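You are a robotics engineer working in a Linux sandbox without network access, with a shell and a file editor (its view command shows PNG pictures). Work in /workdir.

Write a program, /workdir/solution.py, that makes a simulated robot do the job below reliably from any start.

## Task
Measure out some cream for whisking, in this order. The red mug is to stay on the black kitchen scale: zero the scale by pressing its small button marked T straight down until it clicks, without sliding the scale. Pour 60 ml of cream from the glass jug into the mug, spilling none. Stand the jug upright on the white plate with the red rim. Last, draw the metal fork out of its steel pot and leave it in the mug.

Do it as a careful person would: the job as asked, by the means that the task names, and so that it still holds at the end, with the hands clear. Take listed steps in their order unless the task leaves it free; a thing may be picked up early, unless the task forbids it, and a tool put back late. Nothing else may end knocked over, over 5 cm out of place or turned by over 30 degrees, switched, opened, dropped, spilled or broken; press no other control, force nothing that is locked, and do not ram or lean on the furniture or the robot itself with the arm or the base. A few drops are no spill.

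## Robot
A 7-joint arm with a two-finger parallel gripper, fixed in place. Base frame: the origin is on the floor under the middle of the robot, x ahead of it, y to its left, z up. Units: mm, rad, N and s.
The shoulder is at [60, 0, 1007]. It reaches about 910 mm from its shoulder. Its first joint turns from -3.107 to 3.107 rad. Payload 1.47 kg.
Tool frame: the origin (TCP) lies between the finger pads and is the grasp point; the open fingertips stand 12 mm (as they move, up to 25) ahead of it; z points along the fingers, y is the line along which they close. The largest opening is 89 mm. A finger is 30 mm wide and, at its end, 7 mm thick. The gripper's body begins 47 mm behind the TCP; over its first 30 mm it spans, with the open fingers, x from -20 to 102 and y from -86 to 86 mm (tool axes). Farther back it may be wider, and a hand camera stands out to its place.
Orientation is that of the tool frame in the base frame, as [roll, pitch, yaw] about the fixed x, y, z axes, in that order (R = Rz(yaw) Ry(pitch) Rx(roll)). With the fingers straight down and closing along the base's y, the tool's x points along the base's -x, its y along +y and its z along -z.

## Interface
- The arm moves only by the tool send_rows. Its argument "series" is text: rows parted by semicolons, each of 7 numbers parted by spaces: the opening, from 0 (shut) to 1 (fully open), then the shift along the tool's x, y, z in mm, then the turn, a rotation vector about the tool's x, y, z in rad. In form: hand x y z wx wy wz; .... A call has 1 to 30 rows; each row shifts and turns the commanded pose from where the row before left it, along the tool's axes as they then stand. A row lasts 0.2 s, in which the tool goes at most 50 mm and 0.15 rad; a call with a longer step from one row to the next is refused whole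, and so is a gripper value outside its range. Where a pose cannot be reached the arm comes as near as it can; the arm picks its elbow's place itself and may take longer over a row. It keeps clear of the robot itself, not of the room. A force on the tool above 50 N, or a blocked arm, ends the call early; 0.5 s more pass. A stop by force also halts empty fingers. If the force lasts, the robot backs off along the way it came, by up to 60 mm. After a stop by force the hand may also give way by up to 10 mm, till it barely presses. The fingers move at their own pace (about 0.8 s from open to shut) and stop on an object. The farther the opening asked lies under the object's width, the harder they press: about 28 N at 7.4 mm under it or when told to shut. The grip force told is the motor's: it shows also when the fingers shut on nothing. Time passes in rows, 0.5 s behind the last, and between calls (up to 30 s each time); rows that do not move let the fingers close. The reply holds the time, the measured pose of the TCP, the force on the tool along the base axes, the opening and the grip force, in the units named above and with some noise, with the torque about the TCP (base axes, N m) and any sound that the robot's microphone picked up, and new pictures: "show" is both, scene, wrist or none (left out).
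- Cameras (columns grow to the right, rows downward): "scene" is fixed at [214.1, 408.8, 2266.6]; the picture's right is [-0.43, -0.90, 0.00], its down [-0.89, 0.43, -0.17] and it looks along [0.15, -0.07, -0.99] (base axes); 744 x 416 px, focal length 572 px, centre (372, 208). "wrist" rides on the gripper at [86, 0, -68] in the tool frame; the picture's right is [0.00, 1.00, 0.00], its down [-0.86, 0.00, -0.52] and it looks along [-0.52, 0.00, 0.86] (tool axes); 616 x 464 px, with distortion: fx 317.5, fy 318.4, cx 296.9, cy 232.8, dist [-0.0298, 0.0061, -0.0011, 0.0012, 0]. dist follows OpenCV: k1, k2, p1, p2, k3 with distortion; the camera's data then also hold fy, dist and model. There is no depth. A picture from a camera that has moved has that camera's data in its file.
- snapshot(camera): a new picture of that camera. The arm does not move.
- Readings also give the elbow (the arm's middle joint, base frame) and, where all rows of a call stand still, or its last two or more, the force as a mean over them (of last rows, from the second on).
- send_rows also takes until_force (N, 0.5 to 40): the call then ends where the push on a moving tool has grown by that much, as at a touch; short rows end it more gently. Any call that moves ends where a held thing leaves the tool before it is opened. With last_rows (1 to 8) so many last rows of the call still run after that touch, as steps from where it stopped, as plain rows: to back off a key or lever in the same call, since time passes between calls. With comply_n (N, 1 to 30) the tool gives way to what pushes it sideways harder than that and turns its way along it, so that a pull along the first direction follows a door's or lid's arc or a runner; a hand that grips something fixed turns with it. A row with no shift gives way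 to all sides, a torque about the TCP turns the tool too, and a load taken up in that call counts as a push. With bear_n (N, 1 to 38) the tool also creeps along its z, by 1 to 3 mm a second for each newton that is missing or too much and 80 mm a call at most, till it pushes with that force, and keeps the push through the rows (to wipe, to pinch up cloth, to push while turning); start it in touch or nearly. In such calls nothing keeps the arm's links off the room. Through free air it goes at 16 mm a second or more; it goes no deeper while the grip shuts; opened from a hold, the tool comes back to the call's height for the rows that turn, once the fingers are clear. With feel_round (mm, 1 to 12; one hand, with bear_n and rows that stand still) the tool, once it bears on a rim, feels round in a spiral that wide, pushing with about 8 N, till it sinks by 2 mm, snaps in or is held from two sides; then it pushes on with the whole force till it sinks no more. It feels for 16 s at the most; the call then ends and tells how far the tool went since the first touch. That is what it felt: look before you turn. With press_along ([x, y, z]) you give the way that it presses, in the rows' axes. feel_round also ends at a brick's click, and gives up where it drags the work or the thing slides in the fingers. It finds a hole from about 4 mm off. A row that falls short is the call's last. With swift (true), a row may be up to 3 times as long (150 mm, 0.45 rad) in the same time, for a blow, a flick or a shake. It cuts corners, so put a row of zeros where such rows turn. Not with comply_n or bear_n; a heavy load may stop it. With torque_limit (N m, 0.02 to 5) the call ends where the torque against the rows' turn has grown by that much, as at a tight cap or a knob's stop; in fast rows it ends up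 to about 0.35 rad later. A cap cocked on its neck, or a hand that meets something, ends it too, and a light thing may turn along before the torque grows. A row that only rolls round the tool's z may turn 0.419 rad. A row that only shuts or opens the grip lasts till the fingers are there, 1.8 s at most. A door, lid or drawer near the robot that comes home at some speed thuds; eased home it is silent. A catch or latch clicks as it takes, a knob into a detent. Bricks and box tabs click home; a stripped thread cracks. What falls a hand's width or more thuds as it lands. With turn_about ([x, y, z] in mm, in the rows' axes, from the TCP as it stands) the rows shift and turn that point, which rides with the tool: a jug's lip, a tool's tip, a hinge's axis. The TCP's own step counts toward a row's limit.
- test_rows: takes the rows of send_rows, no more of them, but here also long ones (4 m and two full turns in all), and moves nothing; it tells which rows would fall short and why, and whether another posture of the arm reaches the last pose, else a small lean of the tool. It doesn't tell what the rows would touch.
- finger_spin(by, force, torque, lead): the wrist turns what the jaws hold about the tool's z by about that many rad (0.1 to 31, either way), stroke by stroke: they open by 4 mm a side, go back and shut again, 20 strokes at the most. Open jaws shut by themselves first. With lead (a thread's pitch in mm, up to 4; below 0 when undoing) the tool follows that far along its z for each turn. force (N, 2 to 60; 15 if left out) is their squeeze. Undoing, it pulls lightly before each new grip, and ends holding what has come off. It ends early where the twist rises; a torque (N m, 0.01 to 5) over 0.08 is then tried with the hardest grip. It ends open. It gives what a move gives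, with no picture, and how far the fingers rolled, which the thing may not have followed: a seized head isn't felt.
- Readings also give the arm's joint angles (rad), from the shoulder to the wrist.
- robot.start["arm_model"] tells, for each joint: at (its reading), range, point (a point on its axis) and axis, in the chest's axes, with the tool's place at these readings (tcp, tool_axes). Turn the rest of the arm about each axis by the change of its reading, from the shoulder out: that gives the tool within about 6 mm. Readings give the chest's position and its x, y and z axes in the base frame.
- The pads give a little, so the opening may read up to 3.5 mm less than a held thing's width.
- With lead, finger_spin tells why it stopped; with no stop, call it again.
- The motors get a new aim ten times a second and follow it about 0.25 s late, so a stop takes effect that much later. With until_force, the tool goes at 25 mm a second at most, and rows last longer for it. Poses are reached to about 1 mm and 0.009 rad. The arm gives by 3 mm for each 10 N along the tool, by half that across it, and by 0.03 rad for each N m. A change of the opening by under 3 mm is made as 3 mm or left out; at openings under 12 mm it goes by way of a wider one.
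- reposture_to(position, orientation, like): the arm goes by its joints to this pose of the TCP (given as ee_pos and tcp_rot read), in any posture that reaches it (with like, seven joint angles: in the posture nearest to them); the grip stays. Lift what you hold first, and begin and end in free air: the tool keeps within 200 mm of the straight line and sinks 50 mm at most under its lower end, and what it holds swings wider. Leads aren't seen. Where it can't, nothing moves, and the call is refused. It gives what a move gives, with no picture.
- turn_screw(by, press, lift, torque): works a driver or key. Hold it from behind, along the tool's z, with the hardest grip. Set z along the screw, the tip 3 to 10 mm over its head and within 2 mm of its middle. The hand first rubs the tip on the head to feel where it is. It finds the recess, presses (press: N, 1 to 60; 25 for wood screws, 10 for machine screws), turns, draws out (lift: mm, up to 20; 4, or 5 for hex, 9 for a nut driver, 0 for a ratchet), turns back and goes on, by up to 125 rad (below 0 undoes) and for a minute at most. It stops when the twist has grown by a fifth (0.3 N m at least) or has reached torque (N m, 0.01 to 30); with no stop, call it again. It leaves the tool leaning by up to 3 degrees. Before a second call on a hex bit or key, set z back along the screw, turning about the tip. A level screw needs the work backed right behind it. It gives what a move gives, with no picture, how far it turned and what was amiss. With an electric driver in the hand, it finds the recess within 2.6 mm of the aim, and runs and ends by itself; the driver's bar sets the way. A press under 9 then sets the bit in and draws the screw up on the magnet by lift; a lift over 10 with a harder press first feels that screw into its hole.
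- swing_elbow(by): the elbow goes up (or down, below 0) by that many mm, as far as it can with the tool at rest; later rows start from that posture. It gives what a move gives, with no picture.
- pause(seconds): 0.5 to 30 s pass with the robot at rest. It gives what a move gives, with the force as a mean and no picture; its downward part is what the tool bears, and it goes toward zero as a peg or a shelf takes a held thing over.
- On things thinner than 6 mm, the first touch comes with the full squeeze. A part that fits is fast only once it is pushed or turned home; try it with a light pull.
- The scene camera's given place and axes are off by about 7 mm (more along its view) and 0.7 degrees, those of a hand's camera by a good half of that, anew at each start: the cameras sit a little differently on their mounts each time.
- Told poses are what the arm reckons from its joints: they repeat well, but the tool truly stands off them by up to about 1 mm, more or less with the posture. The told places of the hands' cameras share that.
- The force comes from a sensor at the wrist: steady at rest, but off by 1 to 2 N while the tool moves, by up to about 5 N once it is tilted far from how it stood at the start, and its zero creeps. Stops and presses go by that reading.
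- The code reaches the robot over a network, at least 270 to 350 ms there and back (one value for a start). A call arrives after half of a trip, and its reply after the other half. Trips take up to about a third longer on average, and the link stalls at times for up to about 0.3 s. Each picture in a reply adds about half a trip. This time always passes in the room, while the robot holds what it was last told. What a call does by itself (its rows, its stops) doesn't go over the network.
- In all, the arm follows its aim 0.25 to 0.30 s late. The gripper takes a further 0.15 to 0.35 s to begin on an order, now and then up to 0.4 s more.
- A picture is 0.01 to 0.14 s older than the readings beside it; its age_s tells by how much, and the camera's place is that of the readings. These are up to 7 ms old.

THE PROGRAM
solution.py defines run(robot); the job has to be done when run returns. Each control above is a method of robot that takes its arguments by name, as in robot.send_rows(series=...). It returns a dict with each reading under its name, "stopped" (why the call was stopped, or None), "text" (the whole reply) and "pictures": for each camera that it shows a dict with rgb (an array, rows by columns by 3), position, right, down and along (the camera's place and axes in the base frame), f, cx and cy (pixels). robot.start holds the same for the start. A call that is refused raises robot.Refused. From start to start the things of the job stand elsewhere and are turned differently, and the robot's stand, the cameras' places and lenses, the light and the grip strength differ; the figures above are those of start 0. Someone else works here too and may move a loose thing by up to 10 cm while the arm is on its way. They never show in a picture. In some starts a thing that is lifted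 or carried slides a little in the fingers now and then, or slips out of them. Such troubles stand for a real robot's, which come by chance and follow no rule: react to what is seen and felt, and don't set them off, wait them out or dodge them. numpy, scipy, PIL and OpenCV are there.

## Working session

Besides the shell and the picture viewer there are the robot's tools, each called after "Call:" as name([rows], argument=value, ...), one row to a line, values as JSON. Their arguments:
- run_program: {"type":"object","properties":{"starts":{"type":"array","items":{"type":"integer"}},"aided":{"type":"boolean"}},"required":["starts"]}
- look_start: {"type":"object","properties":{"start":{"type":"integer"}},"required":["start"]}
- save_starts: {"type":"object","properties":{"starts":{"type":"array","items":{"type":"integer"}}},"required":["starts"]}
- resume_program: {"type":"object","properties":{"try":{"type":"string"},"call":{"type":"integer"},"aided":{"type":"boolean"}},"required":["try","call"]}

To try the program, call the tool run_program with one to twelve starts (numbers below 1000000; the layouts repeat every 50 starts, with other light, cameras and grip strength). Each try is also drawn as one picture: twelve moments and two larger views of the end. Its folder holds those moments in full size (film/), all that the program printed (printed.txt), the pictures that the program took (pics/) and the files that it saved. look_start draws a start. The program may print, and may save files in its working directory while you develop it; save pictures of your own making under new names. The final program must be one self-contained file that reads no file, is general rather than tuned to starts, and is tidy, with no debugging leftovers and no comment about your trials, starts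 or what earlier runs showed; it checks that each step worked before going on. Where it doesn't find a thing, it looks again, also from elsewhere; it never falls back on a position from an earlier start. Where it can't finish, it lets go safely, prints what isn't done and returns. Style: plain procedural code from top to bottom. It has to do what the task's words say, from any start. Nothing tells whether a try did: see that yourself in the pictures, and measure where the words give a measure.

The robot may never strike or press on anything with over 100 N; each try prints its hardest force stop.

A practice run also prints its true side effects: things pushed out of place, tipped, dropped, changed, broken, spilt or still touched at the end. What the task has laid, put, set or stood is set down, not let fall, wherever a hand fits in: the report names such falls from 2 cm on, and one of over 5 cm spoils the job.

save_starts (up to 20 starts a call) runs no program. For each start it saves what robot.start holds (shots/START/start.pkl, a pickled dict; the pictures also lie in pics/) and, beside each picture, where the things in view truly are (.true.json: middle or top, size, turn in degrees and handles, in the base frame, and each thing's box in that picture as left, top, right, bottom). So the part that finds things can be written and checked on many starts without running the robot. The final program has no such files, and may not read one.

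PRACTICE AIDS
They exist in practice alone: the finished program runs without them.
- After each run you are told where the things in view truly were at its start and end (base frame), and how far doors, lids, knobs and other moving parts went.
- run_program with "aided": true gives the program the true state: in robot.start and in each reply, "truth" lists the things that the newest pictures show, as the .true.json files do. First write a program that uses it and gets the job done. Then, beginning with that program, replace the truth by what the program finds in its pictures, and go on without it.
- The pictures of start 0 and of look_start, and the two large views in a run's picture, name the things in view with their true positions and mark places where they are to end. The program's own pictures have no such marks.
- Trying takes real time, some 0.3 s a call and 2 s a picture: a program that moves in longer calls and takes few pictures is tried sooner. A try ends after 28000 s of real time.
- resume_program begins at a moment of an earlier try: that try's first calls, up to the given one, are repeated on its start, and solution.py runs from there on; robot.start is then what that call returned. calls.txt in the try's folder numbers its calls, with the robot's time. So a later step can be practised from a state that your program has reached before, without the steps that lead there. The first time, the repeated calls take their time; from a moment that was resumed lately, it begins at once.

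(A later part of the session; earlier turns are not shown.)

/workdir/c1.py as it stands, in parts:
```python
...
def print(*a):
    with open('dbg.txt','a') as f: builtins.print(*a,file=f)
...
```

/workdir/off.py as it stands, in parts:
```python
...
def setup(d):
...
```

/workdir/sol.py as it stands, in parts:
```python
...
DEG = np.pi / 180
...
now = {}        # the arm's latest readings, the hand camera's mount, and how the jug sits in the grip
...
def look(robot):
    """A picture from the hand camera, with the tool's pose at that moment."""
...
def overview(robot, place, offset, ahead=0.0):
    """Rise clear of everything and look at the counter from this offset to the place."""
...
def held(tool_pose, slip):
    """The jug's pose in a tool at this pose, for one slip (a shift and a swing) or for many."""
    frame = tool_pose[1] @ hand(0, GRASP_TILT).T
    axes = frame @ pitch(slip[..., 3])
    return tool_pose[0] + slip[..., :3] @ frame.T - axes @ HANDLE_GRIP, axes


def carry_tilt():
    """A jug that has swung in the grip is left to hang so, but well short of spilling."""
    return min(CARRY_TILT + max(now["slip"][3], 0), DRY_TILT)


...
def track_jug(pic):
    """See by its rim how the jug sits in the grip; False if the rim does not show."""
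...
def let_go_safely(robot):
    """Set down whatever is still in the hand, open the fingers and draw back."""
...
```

Call:
run_program(starts=[203,210,217,224,231,238,245,252,259,266])

```text
start 203: the program ran to its end; ended at 283 s after 169 calls; force stops 0; side effects: none; picture: runs/038_start203/film.png
truly, at the start (base frame, mm): kitchen scale tare button middle [374.0, 169.0, 889.0], slid to -0.0 (shut 0.0, open 2.0); cream jug middle [323.0, 505.0, 935.0], turned -79.0 degrees; mug middle [422.0, 295.0, 934.0], turned 45.0 degrees; dessert plate middle [506.0, 56.0, 882.0], turned 58.0 degrees; fork middle [516.0, 508.0, 964.0], turned -101.0 degrees; kitchen scale middle [396.0, 269.0, 879.0], turned -45.0 degrees; wooden spoon middle [597.0, 407.0, 1028.0], turned -16.0 degrees
truly, at the end (base frame, mm): kitchen scale tare button middle [374.0, 169.0, 889.0], slid to -0.0 (shut 0.0, open 2.0); cream jug middle [485.0, 65.0, 943.0], turned 150.0 degrees; mug middle [424.0, 297.0, 934.0], turned 45.0 degrees; dessert plate middle [506.0, 56.0, 882.0], turned 58.0 degrees; fork middle [403.0, 255.0, 973.0], turned -107.0 degrees; kitchen scale middle [396.0, 269.0, 879.0], turned -45.0 degrees; wooden spoon middle [597.0, 407.0, 1028.0], turned 120.0 degrees; wooden spatula middle [603.0, 447.0, 1029.0], turned 65.0 degrees; utensil pot middle [587.0, 417.0, 955.0], turned -45.0 degrees; utensil pot middle [516.0, 516.0, 945.0], turned -45.0 degrees
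truly, parts that move: kitchen scale tare button slides from 0 (shut) to 2 (open) mm: -0 at the start, -0 to 1.4 on the way, -0 at the end
Poured 60 g of cream.
All done.

start 210: the program ran to its end; ended at 262 s after 166 calls; force stops 0; side effects: none; picture: runs/038_start210/film.png
truly, at the start (base frame, mm): kitchen scale tare button middle [374.0, 240.0, 889.0], slid to -0.0 (shut 0.0, open 2.0); cream jug middle [240.0, 513.0, 935.0], turned 153.0 degrees; mug middle [422.0, 365.0, 934.0], turned 45.0 degrees; dessert plate middle [523.0, 66.0, 882.0], turned 22.0 degrees; fork middle [516.0, 578.0, 964.0], turned -101.0 degrees; kitchen scale middle [396.0, 339.0, 879.0], turned -45.0 degrees
truly, at the end (base frame, mm): kitchen scale tare button middle [374.0, 240.0, 889.0], slid to -0.0 (shut 0.0, open 2.0); cream jug middle [505.0, 81.0, 943.0], turned 142.0 degrees; mug middle [422.0, 365.0, 934.0], turned 45.0 degrees; dessert plate middle [523.0, 66.0, 882.0], turned 22.0 degrees; fork middle [400.0, 324.0, 973.0], turned -108.0 degrees; kitchen scale middle [396.0, 339.0, 879.0], turned -45.0 degrees; wooden spoon middle [597.0, 478.0, 1028.0], turned 120.0 degrees; wooden spatula middle [603.0, 518.0, 1029.0], turned 65.0 degrees; utensil pot middle [587.0, 488.0, 955.0], turned -45.0 degrees; utensil pot middle [516.0, 587.0, 945.0], turned -45.0 degrees
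truly, parts that move: kitchen scale tare button slides from 0 (shut) to 2 (open) mm: -0 at the start, -0 to 1.4 on the way, -0 at the end
Poured 59 g of cream.
All done.

start 217: the program ran to its end; ended at 258 s after 162 calls; force stops 0; side effects: none; picture: runs/038_start217/film.png
truly, at the start (base frame, mm): kitchen scale tare button middle [409.0, 204.0, 889.0], slid to -0.0 (shut 0.0, open 2.0); cream jug middle [336.0, 516.0, 935.0], turned 2.0 degrees; mug middle [458.0, 330.0, 934.0], turned 45.0 degrees; dessert plate middle [552.0, 88.0, 882.0], turned 114.0 degrees; fork middle [551.0, 543.0, 964.0], turned -101.0 degrees; kitchen scale middle [431.0, 304.0, 879.0], turned -45.0 degrees; wooden spoon middle [633.0, 442.0, 1028.0], turned -16.0 degrees; wooden spatula middle [638.0, 482.0, 1029.0], turned 65.0 degrees; utensil pot middle [622.0, 452.0, 955.0], turned -45.0 degrees; copper saucepan middle [580.0, 650.0, 1422.0], turned -135.0 degrees
truly, at the end (base frame, mm): kitchen scale tare button middle [409.0, 204.0, 889.0], slid to -0.0 (shut 0.0, open 2.0); cream jug middle [532.0, 102.0, 943.0], turned 152.0 degrees; mug middle [458.0, 330.0, 934.0], turned 45.0 degrees; dessert plate middle [552.0, 88.0, 882.0], turned 114.0 degrees; fork middle [435.0, 289.0, 973.0], turned -107.0 degrees; kitchen scale middle [431.0, 304.0, 879.0], turned -45.0 degrees; wooden spoon middle [633.0, 442.0, 1028.0], turned 120.0 degrees; wooden spatula middle [638.0, 482.0, 1029.0], turned 65.0 degrees; utensil pot middle [622.0, 452.0, 955.0], turned -45.0 degrees; utensil pot middle [553.0, 551.0, 945.0], turned -47.0 degrees
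truly, parts that move: kitchen scale tare button slides from 0 (shut) to 2 (open) mm: -0 at the start, -0 to 1.4 on the way, -0 at the end
Poured 60 g of cream.
All done.

start 224: the program ran to its end; ended at 250 s after 165 calls; force stops 0; side effects: none; picture: runs/038_start224/film.png
truly, at the start (base frame, mm): kitchen scale tare button middle [384.0, -45.0, 889.0], slid to -0.0 (shut 0.0, open 2.0); cream jug middle [577.0, 198.0, 935.0], turned -127.0 degrees; mug middle [507.0, 10.0, 934.0], turned 0.0 degrees; dessert plate middle [585.0, -268.0, 882.0], turned 22.0 degrees; fork middle [723.0, 94.0, 964.0], turned -146.0 degrees; kitchen scale middle [470.0, 10.0, 879.0], turned -90.0 degrees; wooden spoon middle [710.0, -34.0, 1028.0], turned -61.0 degrees; copper saucepan middle [820.0, 150.0, 1422.0], turned -180.0 degrees; utensil pot middle [730.0, 100.0, 945.0], turned -90.0 degrees; wooden spatula middle [742.0, -10.0, 1029.0], turned 20.0 degrees
truly, at the end (base frame, mm): kitchen scale tare button middle [384.0, -45.0, 889.0], slid to -0.0 (shut 0.0, open 2.0); cream jug middle [570.0, -248.0, 943.0], turned 133.0 degrees; mug middle [507.0, 10.0, 934.0], turned 0.0 degrees; dessert plate middle [585.0, -268.0, 882.0], turned 22.0 degrees; fork middle [462.0, -3.0, 973.0], turned -153.0 degrees; kitchen scale middle [470.0, 10.0, 879.0], turned -90.0 degrees; wooden spoon middle [710.0, -34.0, 1028.0], turned 75.0 degrees; wooden spatula middle [742.0, -10.0, 1029.0], turned 20.0 degrees; utensil pot middle [710.0, -20.0, 955.0], turned -90.0 degrees; utensil pot middle [730.0, 100.0, 945.0], turned -90.0 degrees
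truly, parts that move: kitchen scale tare button slides from 0 (shut) to 2 (open) mm: -0 at the start, -0 to 1.5 on the way, -0 at the end
Poured 60 g of cream.
All done.

start 231: the program ran to its end; ended at 276 s after 176 calls; force stops 0; side effects: none; picture: runs/038_start231/film.png
truly, at the start (base frame, mm): kitchen scale tare button middle [409.0, 204.0, 889.0], slid to -0.0 (shut 0.0, open 2.0); cream jug middle [353.0, 539.0, 935.0], turned -58.0 degrees; mug middle [458.0, 330.0, 934.0], turned 45.0 degrees; dessert plate middle [540.0, 72.0, 882.0], turned 180.0 degrees; fork middle [551.0, 543.0, 964.0], turned -101.0 degrees; kitchen scale middle [431.0, 304.0, 879.0], turned -45.0 degrees
truly, at the end (base frame, mm): kitchen scale tare button middle [409.0, 204.0, 889.0], slid to -0.0 (shut 0.0, open 2.0); cream jug middle [522.0, 85.0, 943.0], turned 147.0 degrees; mug middle [458.0, 331.0, 934.0], turned 45.0 degrees; dessert plate middle [540.0, 72.0, 882.0], turned 180.0 degrees; fork middle [435.0, 290.0, 973.0], turned -108.0 degrees; kitchen scale middle [431.0, 304.0, 879.0], turned -45.0 degrees; wooden spoon middle [633.0, 442.0, 1028.0], turned 120.0 degrees; wooden spatula middle [638.0, 482.0, 1029.0], turned 65.0 degrees; utensil pot middle [622.0, 452.0, 955.0], turned -45.0 degrees; utensil pot middle [552.0, 551.0, 945.0], turned -45.0 degrees
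truly, parts that move: kitchen scale tare button slides from 0 (shut) to 2 (open) mm: -0 at the start, -0 to 1.4 on the way, -0 at the end
Poured 59 g of cream.
All done.

start 238: the program ran to its end; ended at 280 s after 177 calls; force stops 0; side effects: none; picture: runs/038_start238/film.png
truly, at the start (base frame, mm): kitchen scale tare button middle [374.0, 240.0, 889.0], slid to -0.0 (shut 0.0, open 2.0); cream jug middle [262.0, 479.0, 935.0], turned -54.0 degrees; mug middle [422.0, 365.0, 934.0], turned 45.0 degrees; dessert plate middle [546.0, 109.0, 882.0], turned 153.0 degrees; fork middle [516.0, 578.0, 964.0], turned -101.0 degrees; kitchen scale middle [396.0, 339.0, 879.0], turned -45.0 degrees; wooden spoon middle [597.0, 478.0, 1028.0], turned -16.0 degrees; copper saucepan middle [544.0, 686.0, 1422.0], turned -135.0 degrees; utensil pot middle [516.0, 587.0, 945.0], turned -45.0 degrees
truly, at the end (base frame, mm): kitchen scale tare button middle [374.0, 240.0, 889.0], slid to -0.0 (shut 0.0, open 2.0); cream jug middle [526.0, 119.0, 943.0], turned 151.0 degrees; mug middle [422.0, 365.0, 934.0], turned 45.0 degrees; dessert plate middle [546.0, 109.0, 882.0], turned 153.0 degrees; fork middle [400.0, 324.0, 973.0], turned -107.0 degrees; kitchen scale middle [396.0, 339.0, 879.0], turned -45.0 degrees; wooden spoon middle [597.0, 478.0, 1028.0], turned 120.0 degrees; wooden spatula middle [603.0, 518.0, 1029.0], turned 65.0 degrees; utensil pot middle [587.0, 488.0, 955.0], turned -45.0 degrees; utensil pot middle [516.0, 587.0, 945.0], turned -45.0 degrees
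truly, parts that move: kitchen scale tare button slides from 0 (shut) to 2 (open) mm: -0 at the start, -0 to 1.4 on the way, -0 at the end
Poured 60 g of cream.
All done.

start 245: the program ran to its end; ended at 256 s after 170 calls; force stops 0; side effects: none; picture: runs/038_start245/film.png
truly, at the start (base frame, mm): kitchen scale tare button middle [409.0, 275.0, 889.0], slid to -0.0 (shut 0.0, open 2.0); cream jug middle [200.0, 494.0, 935.0], turned 22.0 degrees; mug middle [458.0, 401.0, 934.0], turned 45.0 degrees; dessert plate middle [643.0, 295.0, 882.0], turned -135.0 degrees; fork middle [551.0, 613.0, 964.0], turned -101.0 degrees; kitchen scale middle [431.0, 375.0, 879.0], turned -45.0 degrees
truly, at the end (base frame, mm): kitchen scale tare button middle [409.0, 275.0, 889.0], slid to -0.0 (shut 0.0, open 2.0); cream jug middle [619.0, 291.0, 943.0], turned -176.0 degrees; mug middle [459.0, 403.0, 934.0], turned 45.0 degrees; dessert plate middle [643.0, 295.0, 882.0], turned -135.0 degrees; fork middle [436.0, 361.0, 973.0], turned -108.0 degrees; kitchen scale middle [431.0, 375.0, 879.0], turned -45.0 degrees; wooden spoon middle [633.0, 513.0, 1028.0], turned 120.0 degrees; wooden spatula middle [638.0, 553.0, 1029.0], turned 65.0 degrees; utensil pot middle [622.0, 523.0, 955.0], turned -45.0 degrees; utensil pot middle [552.0, 622.0, 945.0], turned -46.0 degrees
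truly, parts that move: kitchen scale tare button slides from 0 (shut) to 2 (open) mm: -0 at the start, -0 to 1.4 on the way, -0 at the end
Poured 60 g of cream.
All done.

start 252: the program ran to its end; ended at 323 s after 209 calls; force stops 0; side effects: none; picture: runs/038_start252/film.png
truly, at the start (base frame, mm): kitchen scale tare button middle [374.0, 240.0, 889.0], slid to -0.0 (shut 0.0, open 2.0); cream jug middle [192.0, 456.0, 935.0], turned 145.0 degrees; mug middle [422.0, 366.0, 934.0], turned 45.0 degrees; dessert plate middle [643.0, 204.0, 882.0], turned -27.0 degrees; fork middle [516.0, 578.0, 964.0], turned -101.0 degrees; kitchen scale middle [396.0, 339.0, 879.0], turned -45.0 degrees; front right burner knob middle [-36.0, 506.0, 786.0], turned to 0.0 degrees (shut 0.0, open 170.0)
truly, at the end (base frame, mm): kitchen scale tare button middle [374.0, 240.0, 889.0], slid to -0.0 (shut 0.0, open 2.0); cream jug middle [620.0, 208.0, 943.0], turned 172.0 degrees; mug middle [423.0, 367.0, 934.0], turned 45.0 degrees; dessert plate middle [643.0, 204.0, 882.0], turned -27.0 degrees; fork middle [400.0, 326.0, 973.0], turned -108.0 degrees; kitchen scale middle [396.0, 339.0, 879.0], turned -45.0 degrees; wooden spoon middle [597.0, 478.0, 1028.0], turned 120.0 degrees; wooden spatula middle [603.0, 518.0, 1029.0], turned 65.0 degrees; utensil pot middle [587.0, 488.0, 955.0], turned -45.0 degrees; utensil pot middle [516.0, 587.0, 945.0], turned -45.0 degrees
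truly, parts that move: kitchen scale tare button slides from 0 (shut) to 2 (open) mm: -0 at the start, -0 to 1.4 on the way, -0 at the end; front right burner knob turns from 0 (shut) to 170 (open) degrees: 0 at the start, 0 to 0 on the way, 0 at the end
While trying to pour the cream: the jug has slid in the fingers.
Poured 61 g of cream.
All done.

start 259: the program ran to its end; ended at 308 s after 193 calls; force stops 0; side effects: none; picture: runs/038_start259/film.png
truly, at the start (base frame, mm): kitchen scale tare button middle [445.0, 240.0, 889.0], slid to -0.0 (shut 0.0, open 2.0); cream jug middle [373.0, 512.0, 935.0], turned -103.0 degrees; mug middle [493.0, 366.0, 934.0], turned 45.0 degrees; dessert plate middle [550.0, 117.0, 882.0], turned 53.0 degrees; fork middle [586.0, 578.0, 964.0], turned -101.0 degrees; kitchen scale middle [467.0, 339.0, 879.0], turned -45.0 degrees
truly, at the end (base frame, mm): kitchen scale tare button middle [445.0, 240.0, 889.0], slid to -0.0 (shut 0.0, open 2.0); cream jug middle [530.0, 130.0, 943.0], turned 145.0 degrees; mug middle [493.0, 365.0, 934.0], turned 45.0 degrees; dessert plate middle [550.0, 117.0, 882.0], turned 53.0 degrees; fork middle [488.0, 380.0, 973.0], turned 73.0 degrees; kitchen scale middle [467.0, 339.0, 879.0], turned -45.0 degrees; wooden spoon middle [668.0, 478.0, 1028.0], turned 122.0 degrees; wooden spatula middle [673.0, 518.0, 1029.0], turned 65.0 degrees; utensil pot middle [658.0, 488.0, 955.0], turned -45.0 degrees; utensil pot middle [587.0, 587.0, 945.0], turned -45.0 degrees
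truly, parts that move: kitchen scale tare button slides from 0 (shut) to 2 (open) mm: -0 at the start, -0 to 1.4 on the way, -0 at the end
Poured 61 g of cream.
While trying to put the fork in the mug: the hand was stopped on its way.
All done.

start 266: the program ran to its end; ended at 294 s after 177 calls; force stops 0; side effects: none; picture: runs/038_start266/film.png
truly, at the start (base frame, mm): kitchen scale tare button middle [339.0, 204.0, 889.0], slid to -0.0 (shut 0.0, open 2.0); cream jug middle [195.0, 357.0, 935.0], turned 48.0 degrees; mug middle [387.0, 330.0, 934.0], turned 45.0 degrees; dessert plate middle [511.0, 67.0, 882.0], turned 24.0 degrees; fork middle [480.0, 543.0, 964.0], turned -101.0 degrees; kitchen scale middle [361.0, 304.0, 879.0], turned -45.0 degrees; wooden spoon middle [562.0, 442.0, 1028.0], turned -16.0 degrees; wooden spatula middle [567.0, 482.0, 1029.0], turned 65.0 degrees; copper saucepan middle [509.0, 650.0, 1422.0], turned -135.0 degrees; utensil pot middle [552.0, 452.0, 955.0], turned -45.0 degrees
truly, at the end (base frame, mm): kitchen scale tare button middle [339.0, 204.0, 889.0], slid to -0.0 (shut 0.0, open 2.0); cream jug middle [492.0, 76.0, 943.0], turned 150.0 degrees; mug middle [387.0, 330.0, 934.0], turned 45.0 degrees; dessert plate middle [511.0, 67.0, 882.0], turned 24.0 degrees; fork middle [366.0, 288.0, 973.0], turned -106.0 degrees; kitchen scale middle [361.0, 304.0, 879.0], turned -45.0 degrees; wooden spoon middle [562.0, 442.0, 1028.0], turned 120.0 degrees; wooden spatula middle [567.0, 482.0, 1029.0], turned 65.0 degrees; utensil pot middle [552.0, 452.0, 955.0], turned -45.0 degrees; utensil pot middle [481.0, 551.0, 945.0], turned -45.0 degrees
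truly, parts that move: kitchen scale tare button slides from 0 (shut) to 2 (open) mm: -0 at the start, -0 to 1.5 on the way, -0 at the end
Poured 61 g of cream.
All done.
```

View /workdir/runs/038_start259/film.png

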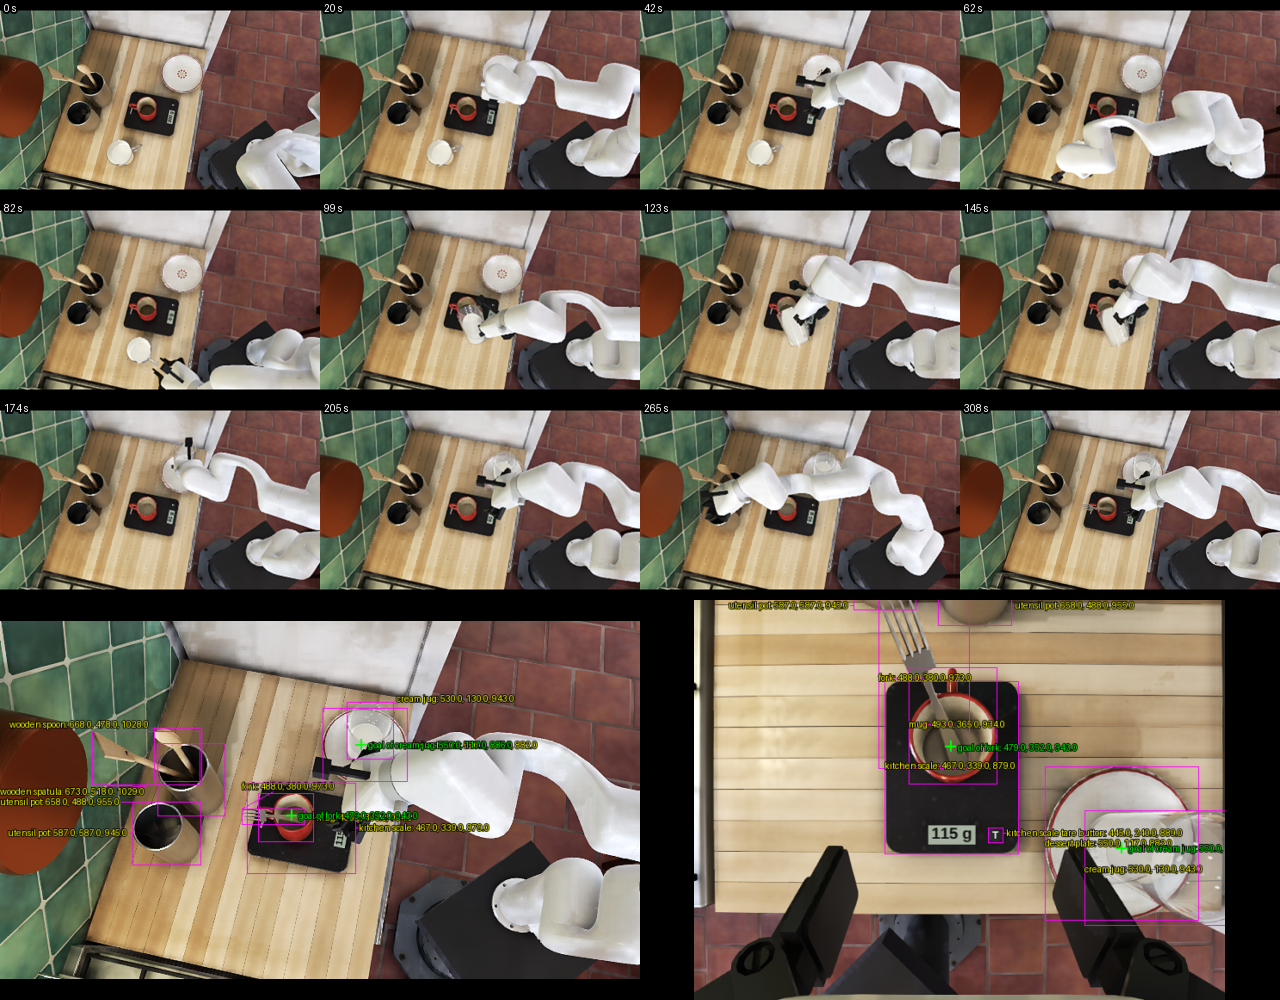

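```bash
cd /workdir; ls runs/038_start259 runs/038_start259/film; tail -32 runs/038_start259/calls.txt | cut -c1-260; ls runs/038_start259/pics | tail -30 | tr '\n' ' '
```

```text
runs/038_start259:
calls.txt
film
film.png
pics
printed.txt
solution.py

runs/038_start259/film:
00_0s.png
01_20s.png
02_42s.png
03_62s.png
04_82s.png
05_99s.png
06_123s.png
07_145s.png
08_174s.png
09_205s.png
10_265s.png
11_308s.png
162 246.8 s send_rows
163 248.4 s reposture_to
164 248.8 s snapshot
165 252.6 s send_rows
166 253.0 s snapshot
167 255.4 s send_rows
168 255.8 s snapshot
169 257.9 s send_rows
170 258.2 s snapshot
171 265.2 s send_rows
172 268.0 s send_rows
173 270.4 s send_rows
174 273.1 s send_rows
175 275.4 s send_rows
176 275.7 s snapshot
177 278.1 s send_rows
178 278.4 s snapshot
179 281.2 s send_rows
180 281.6 s snapshot
181 283.6 s send_rows
182 288.0 s send_rows
183 291.0 s send_rows
184 292.6 s send_rows
185 294.7 s send_rows
186 296.8 s send_rows
187 297.9 s send_rows
188 301.6 s reposture_to
189 303.9 s send_rows
190 304.2 s snapshot
191 306.7 s send_rows
192 307.0 s snapshot
193 307.8 s snapshot
175_wrist.json 175_wrist.png 177_wrist.json 177_wrist.png 189_wrist.json 189_wrist.png 191_wrist.json 191_wrist.png 192_wrist.json 192_wrist.png 196_wrist.json 196_wrist.png 198_wrist.json 198_wrist.png 200_wrist.json 200_wrist.png 202_wrist.json 202_wrist.png 209_wrist.json 209_wrist.png 211_wrist.json 211_wrist.png 214_wrist.json 214_wrist.png 225_wrist.json 225_wrist.png 227_wrist.json 227_wrist.png 228_wrist.json 228_wrist.png 
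```

```bash
cd /workdir && sed -n 140,163p runs/038_start259/calls.txt | tr '\n' ';'; ls runs/038_start259/pics/*.png | tail -24 | xargs -n1 basename | tr '\n' ' '; python - <<'E'
import glob,cv2,numpy as np
fs=sorted(glob.glob('runs/038_start259/pics/*_wrist.png'))[-19:-3]
ims=[]
for f in fs:
    im=cv2.resize(cv2.imread(f),(320,241)); cv2.putText(im,f[-13:-10],(5,20),0,0.7,(0,255,255),2); ims.append(im)
cv2.imwrite('m259.png',np.vstack([np.hstack(ims[i:i+4]) for i in range(0,16,4)]))
ims=[]
for d in sorted(glob.glob('runs/038_*')):
    im=cv2.imread(d+'/film.png')[600:,:]
    im=cv2.resize(im,(800,250)); cv2.putText(im,d[-3:],(5,30),0,0.9,(0,255,255),2); ims.append(im)
cv2.imwrite('m038.png',np.vstack([np.hstack(ims[i:i+2]) for i in range(0,10,2)]))
E
```

```text
140 205.4 s send_rows;141 207.0 s reposture_to;142 207.3 s snapshot;143 210.8 s send_rows;144 211.2 s snapshot;145 213.6 s send_rows;146 214.0 s snapshot;147 215.9 s send_rows;148 216.2 s snapshot;149 222.4 s send_rows;150 225.3 s send_rows;151 227.4 s send_rows;152 229.3 s send_rows;153 232.0 s send_rows;154 234.5 s send_rows;155 236.2 s send_rows;156 238.3 s reposture_to;157 240.8 s send_rows;158 241.1 s snapshot;159 243.5 s send_rows;160 243.9 s snapshot;161 244.6 s snapshot;162 246.8 s send_rows;163 248.4 s reposture_to;148_wrist.png 151_wrist.png 158_wrist.png 159_wrist.png 164_wrist.png 166_wrist.png 167_wrist.png 171_wrist.png 173_wrist.png 175_wrist.png 177_wrist.png 189_wrist.png 191_wrist.png 192_wrist.png 196_wrist.png 198_wrist.png 200_wrist.png 202_wrist.png 209_wrist.png 211_wrist.png 214_wrist.png 225_wrist.png 227_wrist.png 228_wrist.png 
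```

View /workdir/m259.png

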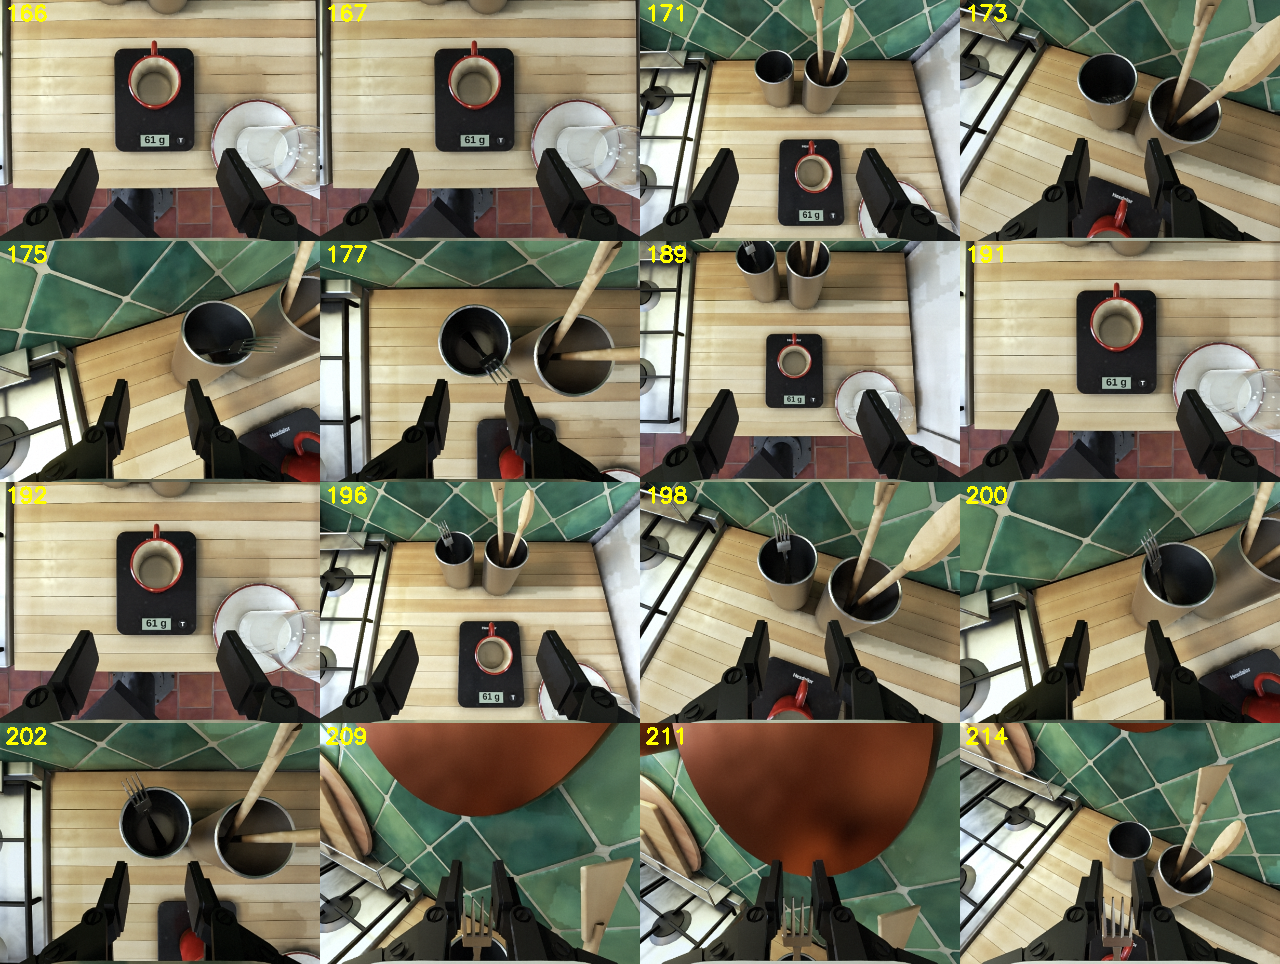

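View /workdir/m038.png

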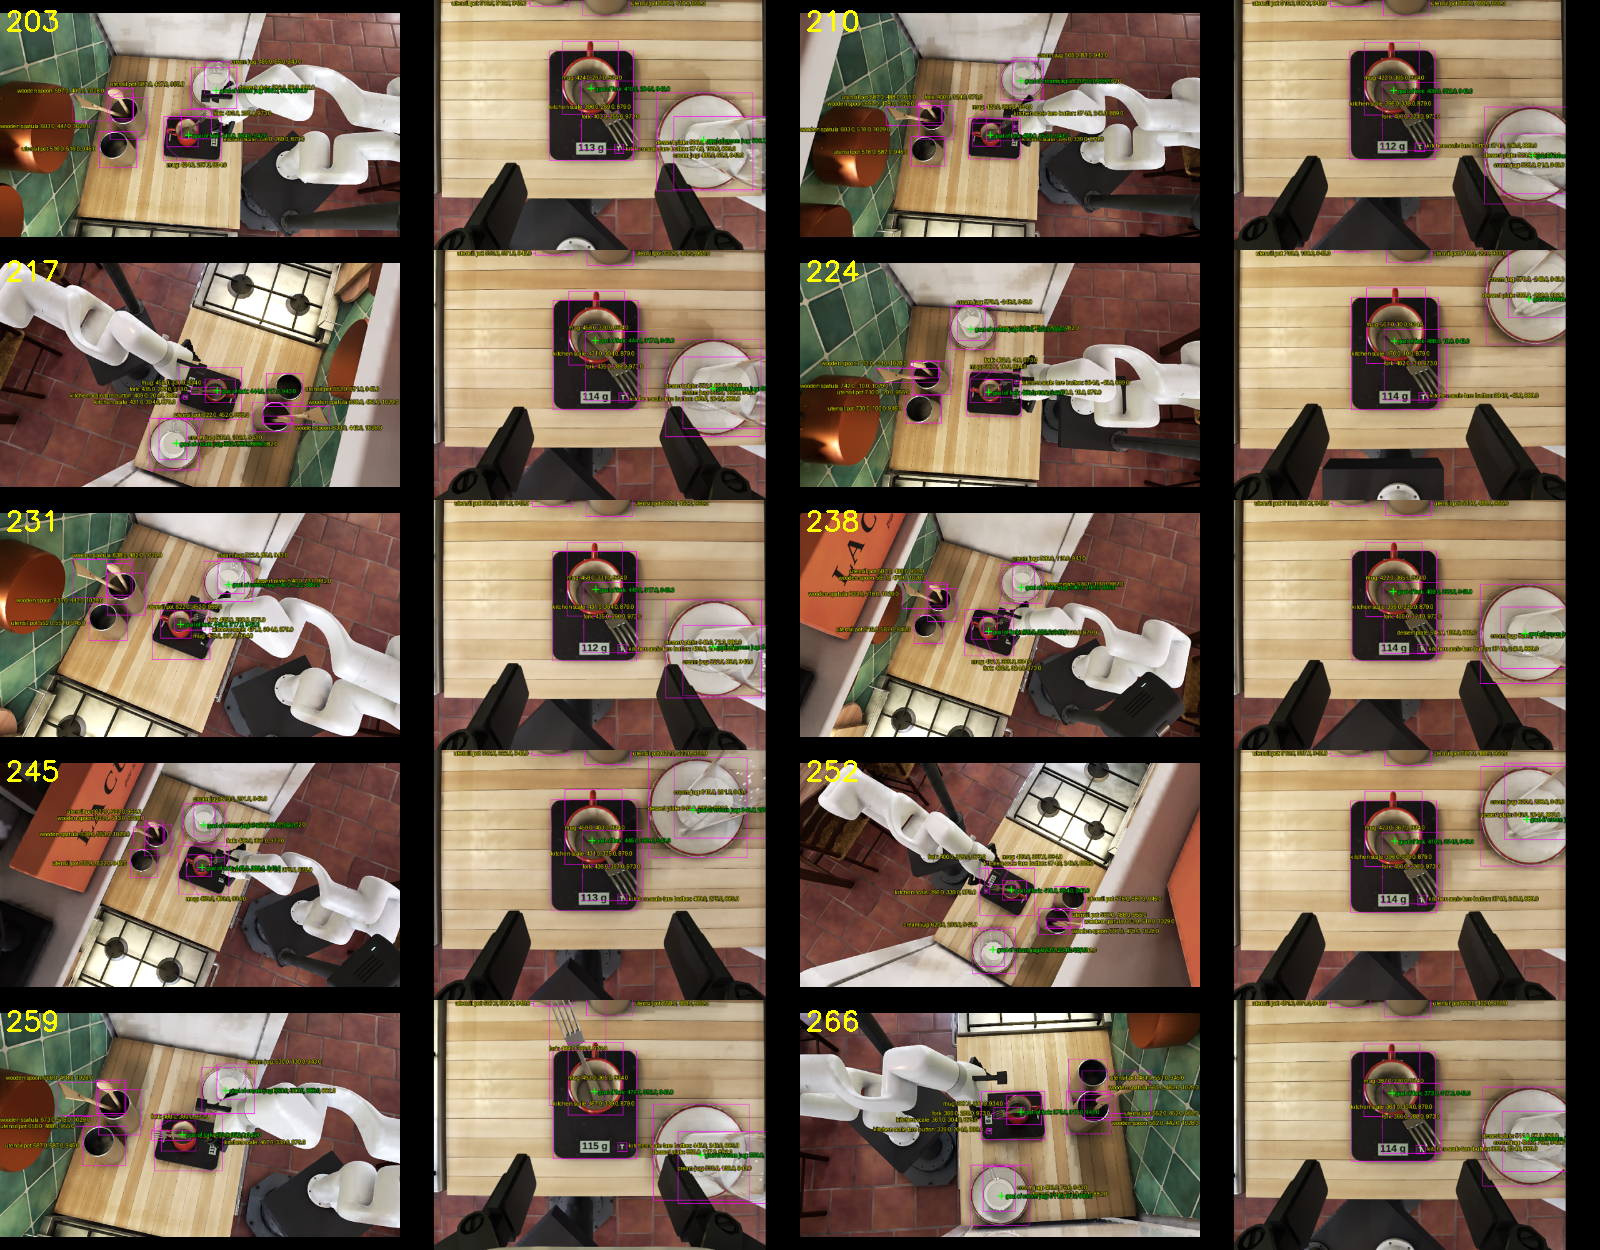

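Call:
run_program(starts=[94], aided=true)

```text
start 94: the program ran to its end; ended at 270 s after 169 calls; force stops 0; side effects: none; picture: runs/039_start94/film.png
truly, at the start (base frame, mm): kitchen scale tare button middle [374.0, 240.0, 889.0], slid to -0.0 (shut 0.0, open 2.0); cream jug middle [166.0, 413.0, 935.0], turned -165.0 degrees; mug middle [422.0, 365.0, 934.0], turned 45.0 degrees; dessert plate middle [668.0, 222.0, 882.0], turned 82.0 degrees; fork middle [516.0, 578.0, 964.0], turned -101.0 degrees; kitchen scale middle [396.0, 339.0, 879.0], turned -45.0 degrees
truly, at the end (base frame, mm): kitchen scale tare button middle [374.0, 240.0, 889.0], slid to -0.0 (shut 0.0, open 2.0); cream jug middle [643.0, 223.0, 943.0], turned 177.0 degrees; mug middle [422.0, 365.0, 934.0], turned 45.0 degrees; dessert plate middle [668.0, 222.0, 882.0], turned 82.0 degrees; fork middle [400.0, 324.0, 973.0], turned -107.0 degrees; kitchen scale middle [396.0, 339.0, 879.0], turned -45.0 degrees; wooden spoon middle [597.0, 478.0, 1028.0], turned 120.0 degrees; utensil pot middle [587.0, 488.0, 955.0], turned -45.0 degrees; wooden spatula middle [603.0, 518.0, 1029.0], turned 65.0 degrees; utensil pot middle [516.0, 587.0, 945.0], turned -45.0 degrees
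truly, parts that move: kitchen scale tare button slides from 0 (shut) to 2 (open) mm: -0 at the start, -0 to 1.5 on the way, -0 at the end
Poured 60 g of cream.
All done.
```

```bash
cd /workdir && cat runs/037_start94/printed.txt; ls runs/037_start94; sed -n 30,75p runs/037_start94/calls.txt | tr '\n' ';'; echo; ls runs/037_start94/pics/*.png | head -30 | xargs -n1 basename | tr '\n' ' '; echo; cat g10.py; cat off.py
```

```text
While trying to pour the cream: the jug has slid in the fingers.
Poured 60 g of cream.
All done.
calls.txt
film
film.png
pics
printed.txt
solution.py
30 48.1 s snapshot;31 50.1 s send_rows;32 50.5 s snapshot;33 53.1 s send_rows;34 53.4 s snapshot;35 56.5 s send_rows;36 58.8 s send_rows;37 61.4 s send_rows;38 63.7 s send_rows;39 65.3 s send_rows;40 66.6 s send_rows;41 68.5 s reposture_to;42 70.9 s send_rows;43 71.2 s snapshot;44 72.7 s reposture_to;45 75.2 s send_rows;46 75.5 s snapshot;47 77.2 s send_rows;48 77.5 s snapshot;49 80.5 s send_rows;50 82.8 s send_rows;51 83.2 s snapshot;52 85.2 s send_rows;53 85.5 s snapshot;54 88.0 s send_rows;55 88.4 s snapshot;56 97.1 s send_rows;57 101.1 s send_rows;58 101.5 s snapshot;59 107.6 s send_rows;60 109.1 s send_rows;61 112.2 s send_rows;62 113.9 s send_rows;63 115.6 s send_rows;64 119.6 s reposture_to;65 122.1 s send_rows;66 122.4 s snapshot;67 124.4 s reposture_to;68 124.8 s snapshot;69 128.0 s send_rows;70 128.4 s snapshot;71 130.0 s send_rows;72 131.9 s reposture_to;73 132.2 s snapshot;74 134.4 s send_rows;75 134.9 s snapshot;
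000_scene.png 000_wrist.png 004_wrist.png 005_wrist.png 007_wrist.png 010_wrist.png 014_wrist.png 020_wrist.png 024_wrist.png 026_wrist.png 029_wrist.png 032_wrist.png 035_wrist.png 037_wrist.png 039_wrist.png 042_wrist.png 054_wrist.png 057_wrist.png 060_wrist.png 064_wrist.png 066_wrist.png 069_wrist.png 073_wrist.png 084_wrist.png 086_wrist.png 088_wrist.png 092_wrist.png 094_wrist.png 096_wrist.png 099_wrist.png 
# start:dx:dy:swing -- plate step only, first set-down displaced by dx,dy; jug let swing first
import sys,dev
tab={}
for a in sys.argv[1:]:
    n,*v=a.split(':'); tab[tuple(float(round(x)) for x in dev.load(int(n)%50)['ee_pos'])]=[int(x) for x in v]
d='''
_arm={}
_sjd=set_jug_down
def set_jug_down(robot,place):
    off=_arm.pop("off",None)
    if off is not None and any(off):
        place=beside(place,[off[0],off[1],0]),place[1]
        move(robot,[carrying(place,carry_tilt(),35)],0,mm=8)
    _sjd(robot,place)
def run(robot):
    now.update(robot.start, camera_shift=np.zeros(3), slip=np.zeros(4), jug_from=None, first_tilt=45 * DEG)
    point, axes = tool()
    key,v=min(TAB.items(),key=lambda kv:np.linalg.norm(np.array(kv[0])-point))
    if np.linalg.norm(np.array(key)-point)>3: v=[0,0,0]
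    print(v)
    wrist = camera(robot.start["pictures"]["wrist"])
    now.update(camera_at=(wrist["at"] - point) @ axes, camera_axes=axes.T @ wrist["axes"])
    scale=find_scale(robot); first=True
    for attempt in range(4):
        try:
            plate = survey_plate(robot, scale)
            scale, mug, _ = survey_scale(robot, scale)
            jug = find_jug(robot, scale, plate)
            if np.linalg.norm(level(jug[0] - plate)) > PLATE_SLACK:
                take_jug(robot, scale, jug)
                if first:
                    first=False; _arm["off"]=v[:2]
                    for k in range(6):
                        if now["slip"][3]>=v[2]*DEG or not v[2]: break
                        steer(robot,[],now["gripper_width"]-1.5,rest=8); steer(robot,[],0,rest=2); track_jug(look(robot))
                        move(robot,[carrying(now["jug_from"],0,30)],0,mm=10,rad=0.06)
                    move(robot, [pouring(scale, mug, CARRY_TILT, 80)], 0, mm=14, rad=0.05)
                stand_jug_on_plate(robot, scale, plate)
            print("All done."); return
        except (Trouble, robot.Refused) as trouble:
            print(trouble)
        let_go_safely(robot)
'''
open('solution.py','w').write(open('sol.py').read()+'TAB=%r\n'%tab+d+open('dbg.py').read().replace('>600','>330'))
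import glob,re,sys,cv2,numpy as np,sol as S,dev
st=dev.load(0)
def setup(d):
    F=sorted(glob.glob(d+'/pics/*_wrist.png'))
    S.now.update(st,slip=np.zeros(4),camera_shift=np.zeros(3))
    point,axes=S.tool(); w=S.camera(st['pictures']['wrist'])
    S.now.update(camera_at=(w['at']-point)@axes,camera_axes=axes.T@w['axes'])
    class R:
        def snapshot(s,camera): return {'pictures':{'wrist':dev.loadpic(F[s.n])}}
    r=R(); r.n=2; S.now['gripper_width']=88.5; S.calibrate_camera(r); S.now['gripper_width']=11.6
    T=[float(l.split()[1]) for l in open(d+'/calls.txt') if 'snapshot' in l]
    return r,F,[0]+T
if __name__=='__main__':
    d=sys.argv[1]; scale=(np.array(eval(sys.argv[2]),float),float(sys.argv[3])*S.DEG)
    r,F,T=setup(d)
    for n in range(int(sys.argv[4]),int(sys.argv[5])):
        r.n=n; pic=S.look(r); ok=S.track_jug(pic); foot,ax=S.held(pic['tool'],S.now['slip'])
        print(n,T[n],ok,np.round(S.now['slip']/[1,1,1,S.DEG],1),'tcpK',S.within(scale,pic['tool'][0]).round(),'tilt %.0f'%np.degrees(np.arccos(ax[2,2])),'toeK',S.within(scale,foot+39*ax[:,0]).round(),'g',S.read_display(pic,scale))
        if not ok: S.now['slip']=np.zeros(4)
```

```bash
cd /workdir && cat > g11.py <<'E'
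import numpy as np, sol as S, off
r,F,T=off.setup('runs/037_start94')
r.n=18; pic=S.look(r); foot,ax=S.held(pic['tool'],np.zeros(4))
foot[2]=870.0; head=float(np.arctan2(ax[1,0],ax[0,0])); print(F[18],foot,np.degrees(head))
r.n=19; S.track_jug(S.look(r)); print(S.now['slip'])
d='''
def run(robot):
    now.update(robot.send_rows(series="0 0 0 0 0 0 0"))
    now.update(camera_shift=np.array(%r), slip=np.array(%r), jug_from=(np.array(%r), %r), first_tilt=45 * DEG,
               camera_at=np.array(%r), camera_axes=np.array(%r))
    print(track_jug(look(robot)), now["slip"] / [1, 1, 1, DEG], carry_tilt() / DEG)
    let_go_safely(robot)
    look(robot)
    overview(robot, (np.array([396.0, 339.0, 870.0]), -45 * DEG), [-180, -50, 500])
''' % (S.now['camera_shift'].tolist(),S.now['slip'].tolist(),foot.tolist(),head,S.now['camera_at'].tolist(),S.now['camera_axes'].tolist())
open('solution.py','w').write(open('sol.py').read()+d)
E
python g11.py
```

```text
runs/037_start94/pics/064_wrist.png [283.60913806 454.91964438 870.        ] 17.833286886039684
[0.61557574 0.18354368 0.07621105 0.00278164]
```

Call:
resume_program(try="037_start94", call=55, aided=true)

```text
start 94: the program ran to its end; ended at 122 s after 14 calls; force stops 0; side effects: none; picture: runs/040_start94/film.png
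truly, at the start (base frame, mm): kitchen scale tare button middle [374.0, 240.0, 889.0], slid to -0.0 (shut 0.0, open 2.0); cream jug middle [166.0, 413.0, 935.0], turned -165.0 degrees; mug middle [422.0, 365.0, 934.0], turned 45.0 degrees; dessert plate middle [668.0, 222.0, 882.0], turned 82.0 degrees; fork middle [516.0, 578.0, 964.0], turned -101.0 degrees; kitchen scale middle [396.0, 339.0, 879.0], turned -45.0 degrees
truly, at the end (base frame, mm): kitchen scale tare button middle [374.0, 240.0, 889.0], slid to -0.0 (shut 0.0, open 2.0); cream jug middle [259.0, 449.0, 935.0], turned -162.0 degrees; mug middle [422.0, 365.0, 934.0], turned 45.0 degrees; dessert plate middle [668.0, 222.0, 882.0], turned 82.0 degrees; fork middle [516.0, 578.0, 964.0], turned -101.0 degrees; kitchen scale middle [396.0, 339.0, 879.0], turned -45.0 degrees; wooden spoon middle [597.0, 478.0, 1028.0], turned -16.0 degrees
truly, parts that move: kitchen scale tare button slides from 0 (shut) to 2 (open) mm: -0 at the start, -0 to 1.4 on the way, -0 at the end; dishwasher program dial turns from 0 (shut) to 240 (open) degrees: 0 at the start, 0 to 0 on the way, 0 at the end; dishwasher start button slides from 0 (shut) to 2 (open) mm: -0 at the start, -0 to -0 on the way, -0 at the end
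True [ -7.73502224  -1.31230922 -21.78180041  45.82322962] 35.0
```

```bash
cd /workdir && cp sol.py solution.py && cmp solution.py runs/038_start203/solution.py && echo restored
```

```text
restored
```

View /workdir/runs/040_start94/film.png

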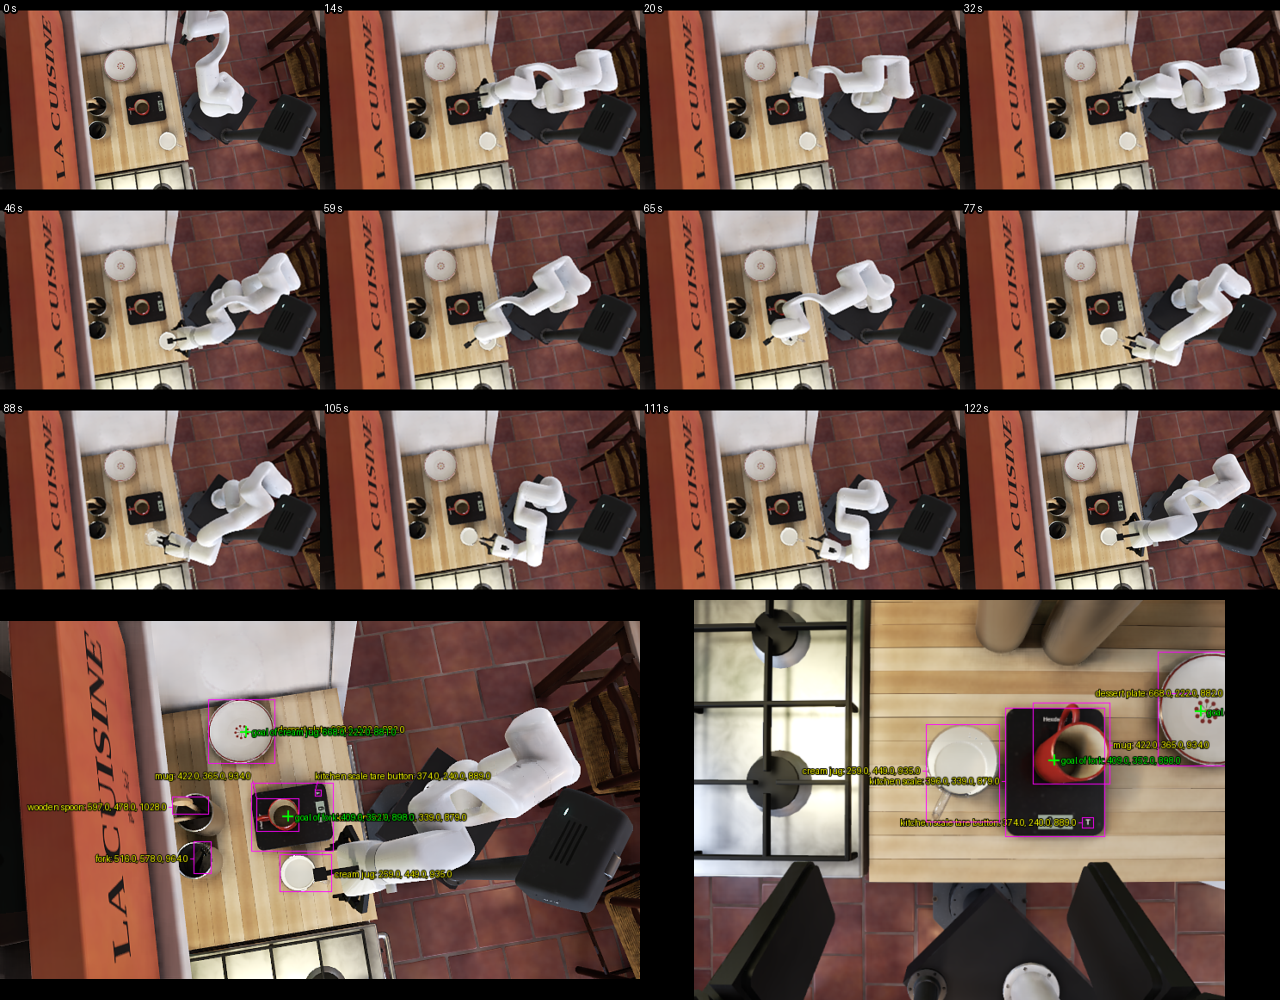

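```bash
cd /workdir && cmp solution.py runs/038_start266/solution.py && echo same; wc -l solution.py; awk 'length>120' solution.py; grep -n -i -E 'truth|open\(|imwrite|pickle|dbg|start [0-9]' solution.py; grep -n 'print(' solution.py; python -c "import solution"
```

```text
same
1113 solution.py
1094:                    print("Poured %d g of cream." % grams)
1105:            print("All done.")
1108:            print("While trying to %s: %s." % (to_do[0], trouble))
1112:            print("While letting go: %s." % trouble)
1113:    print("Not done: %s." % ", ".join(to_do))
```

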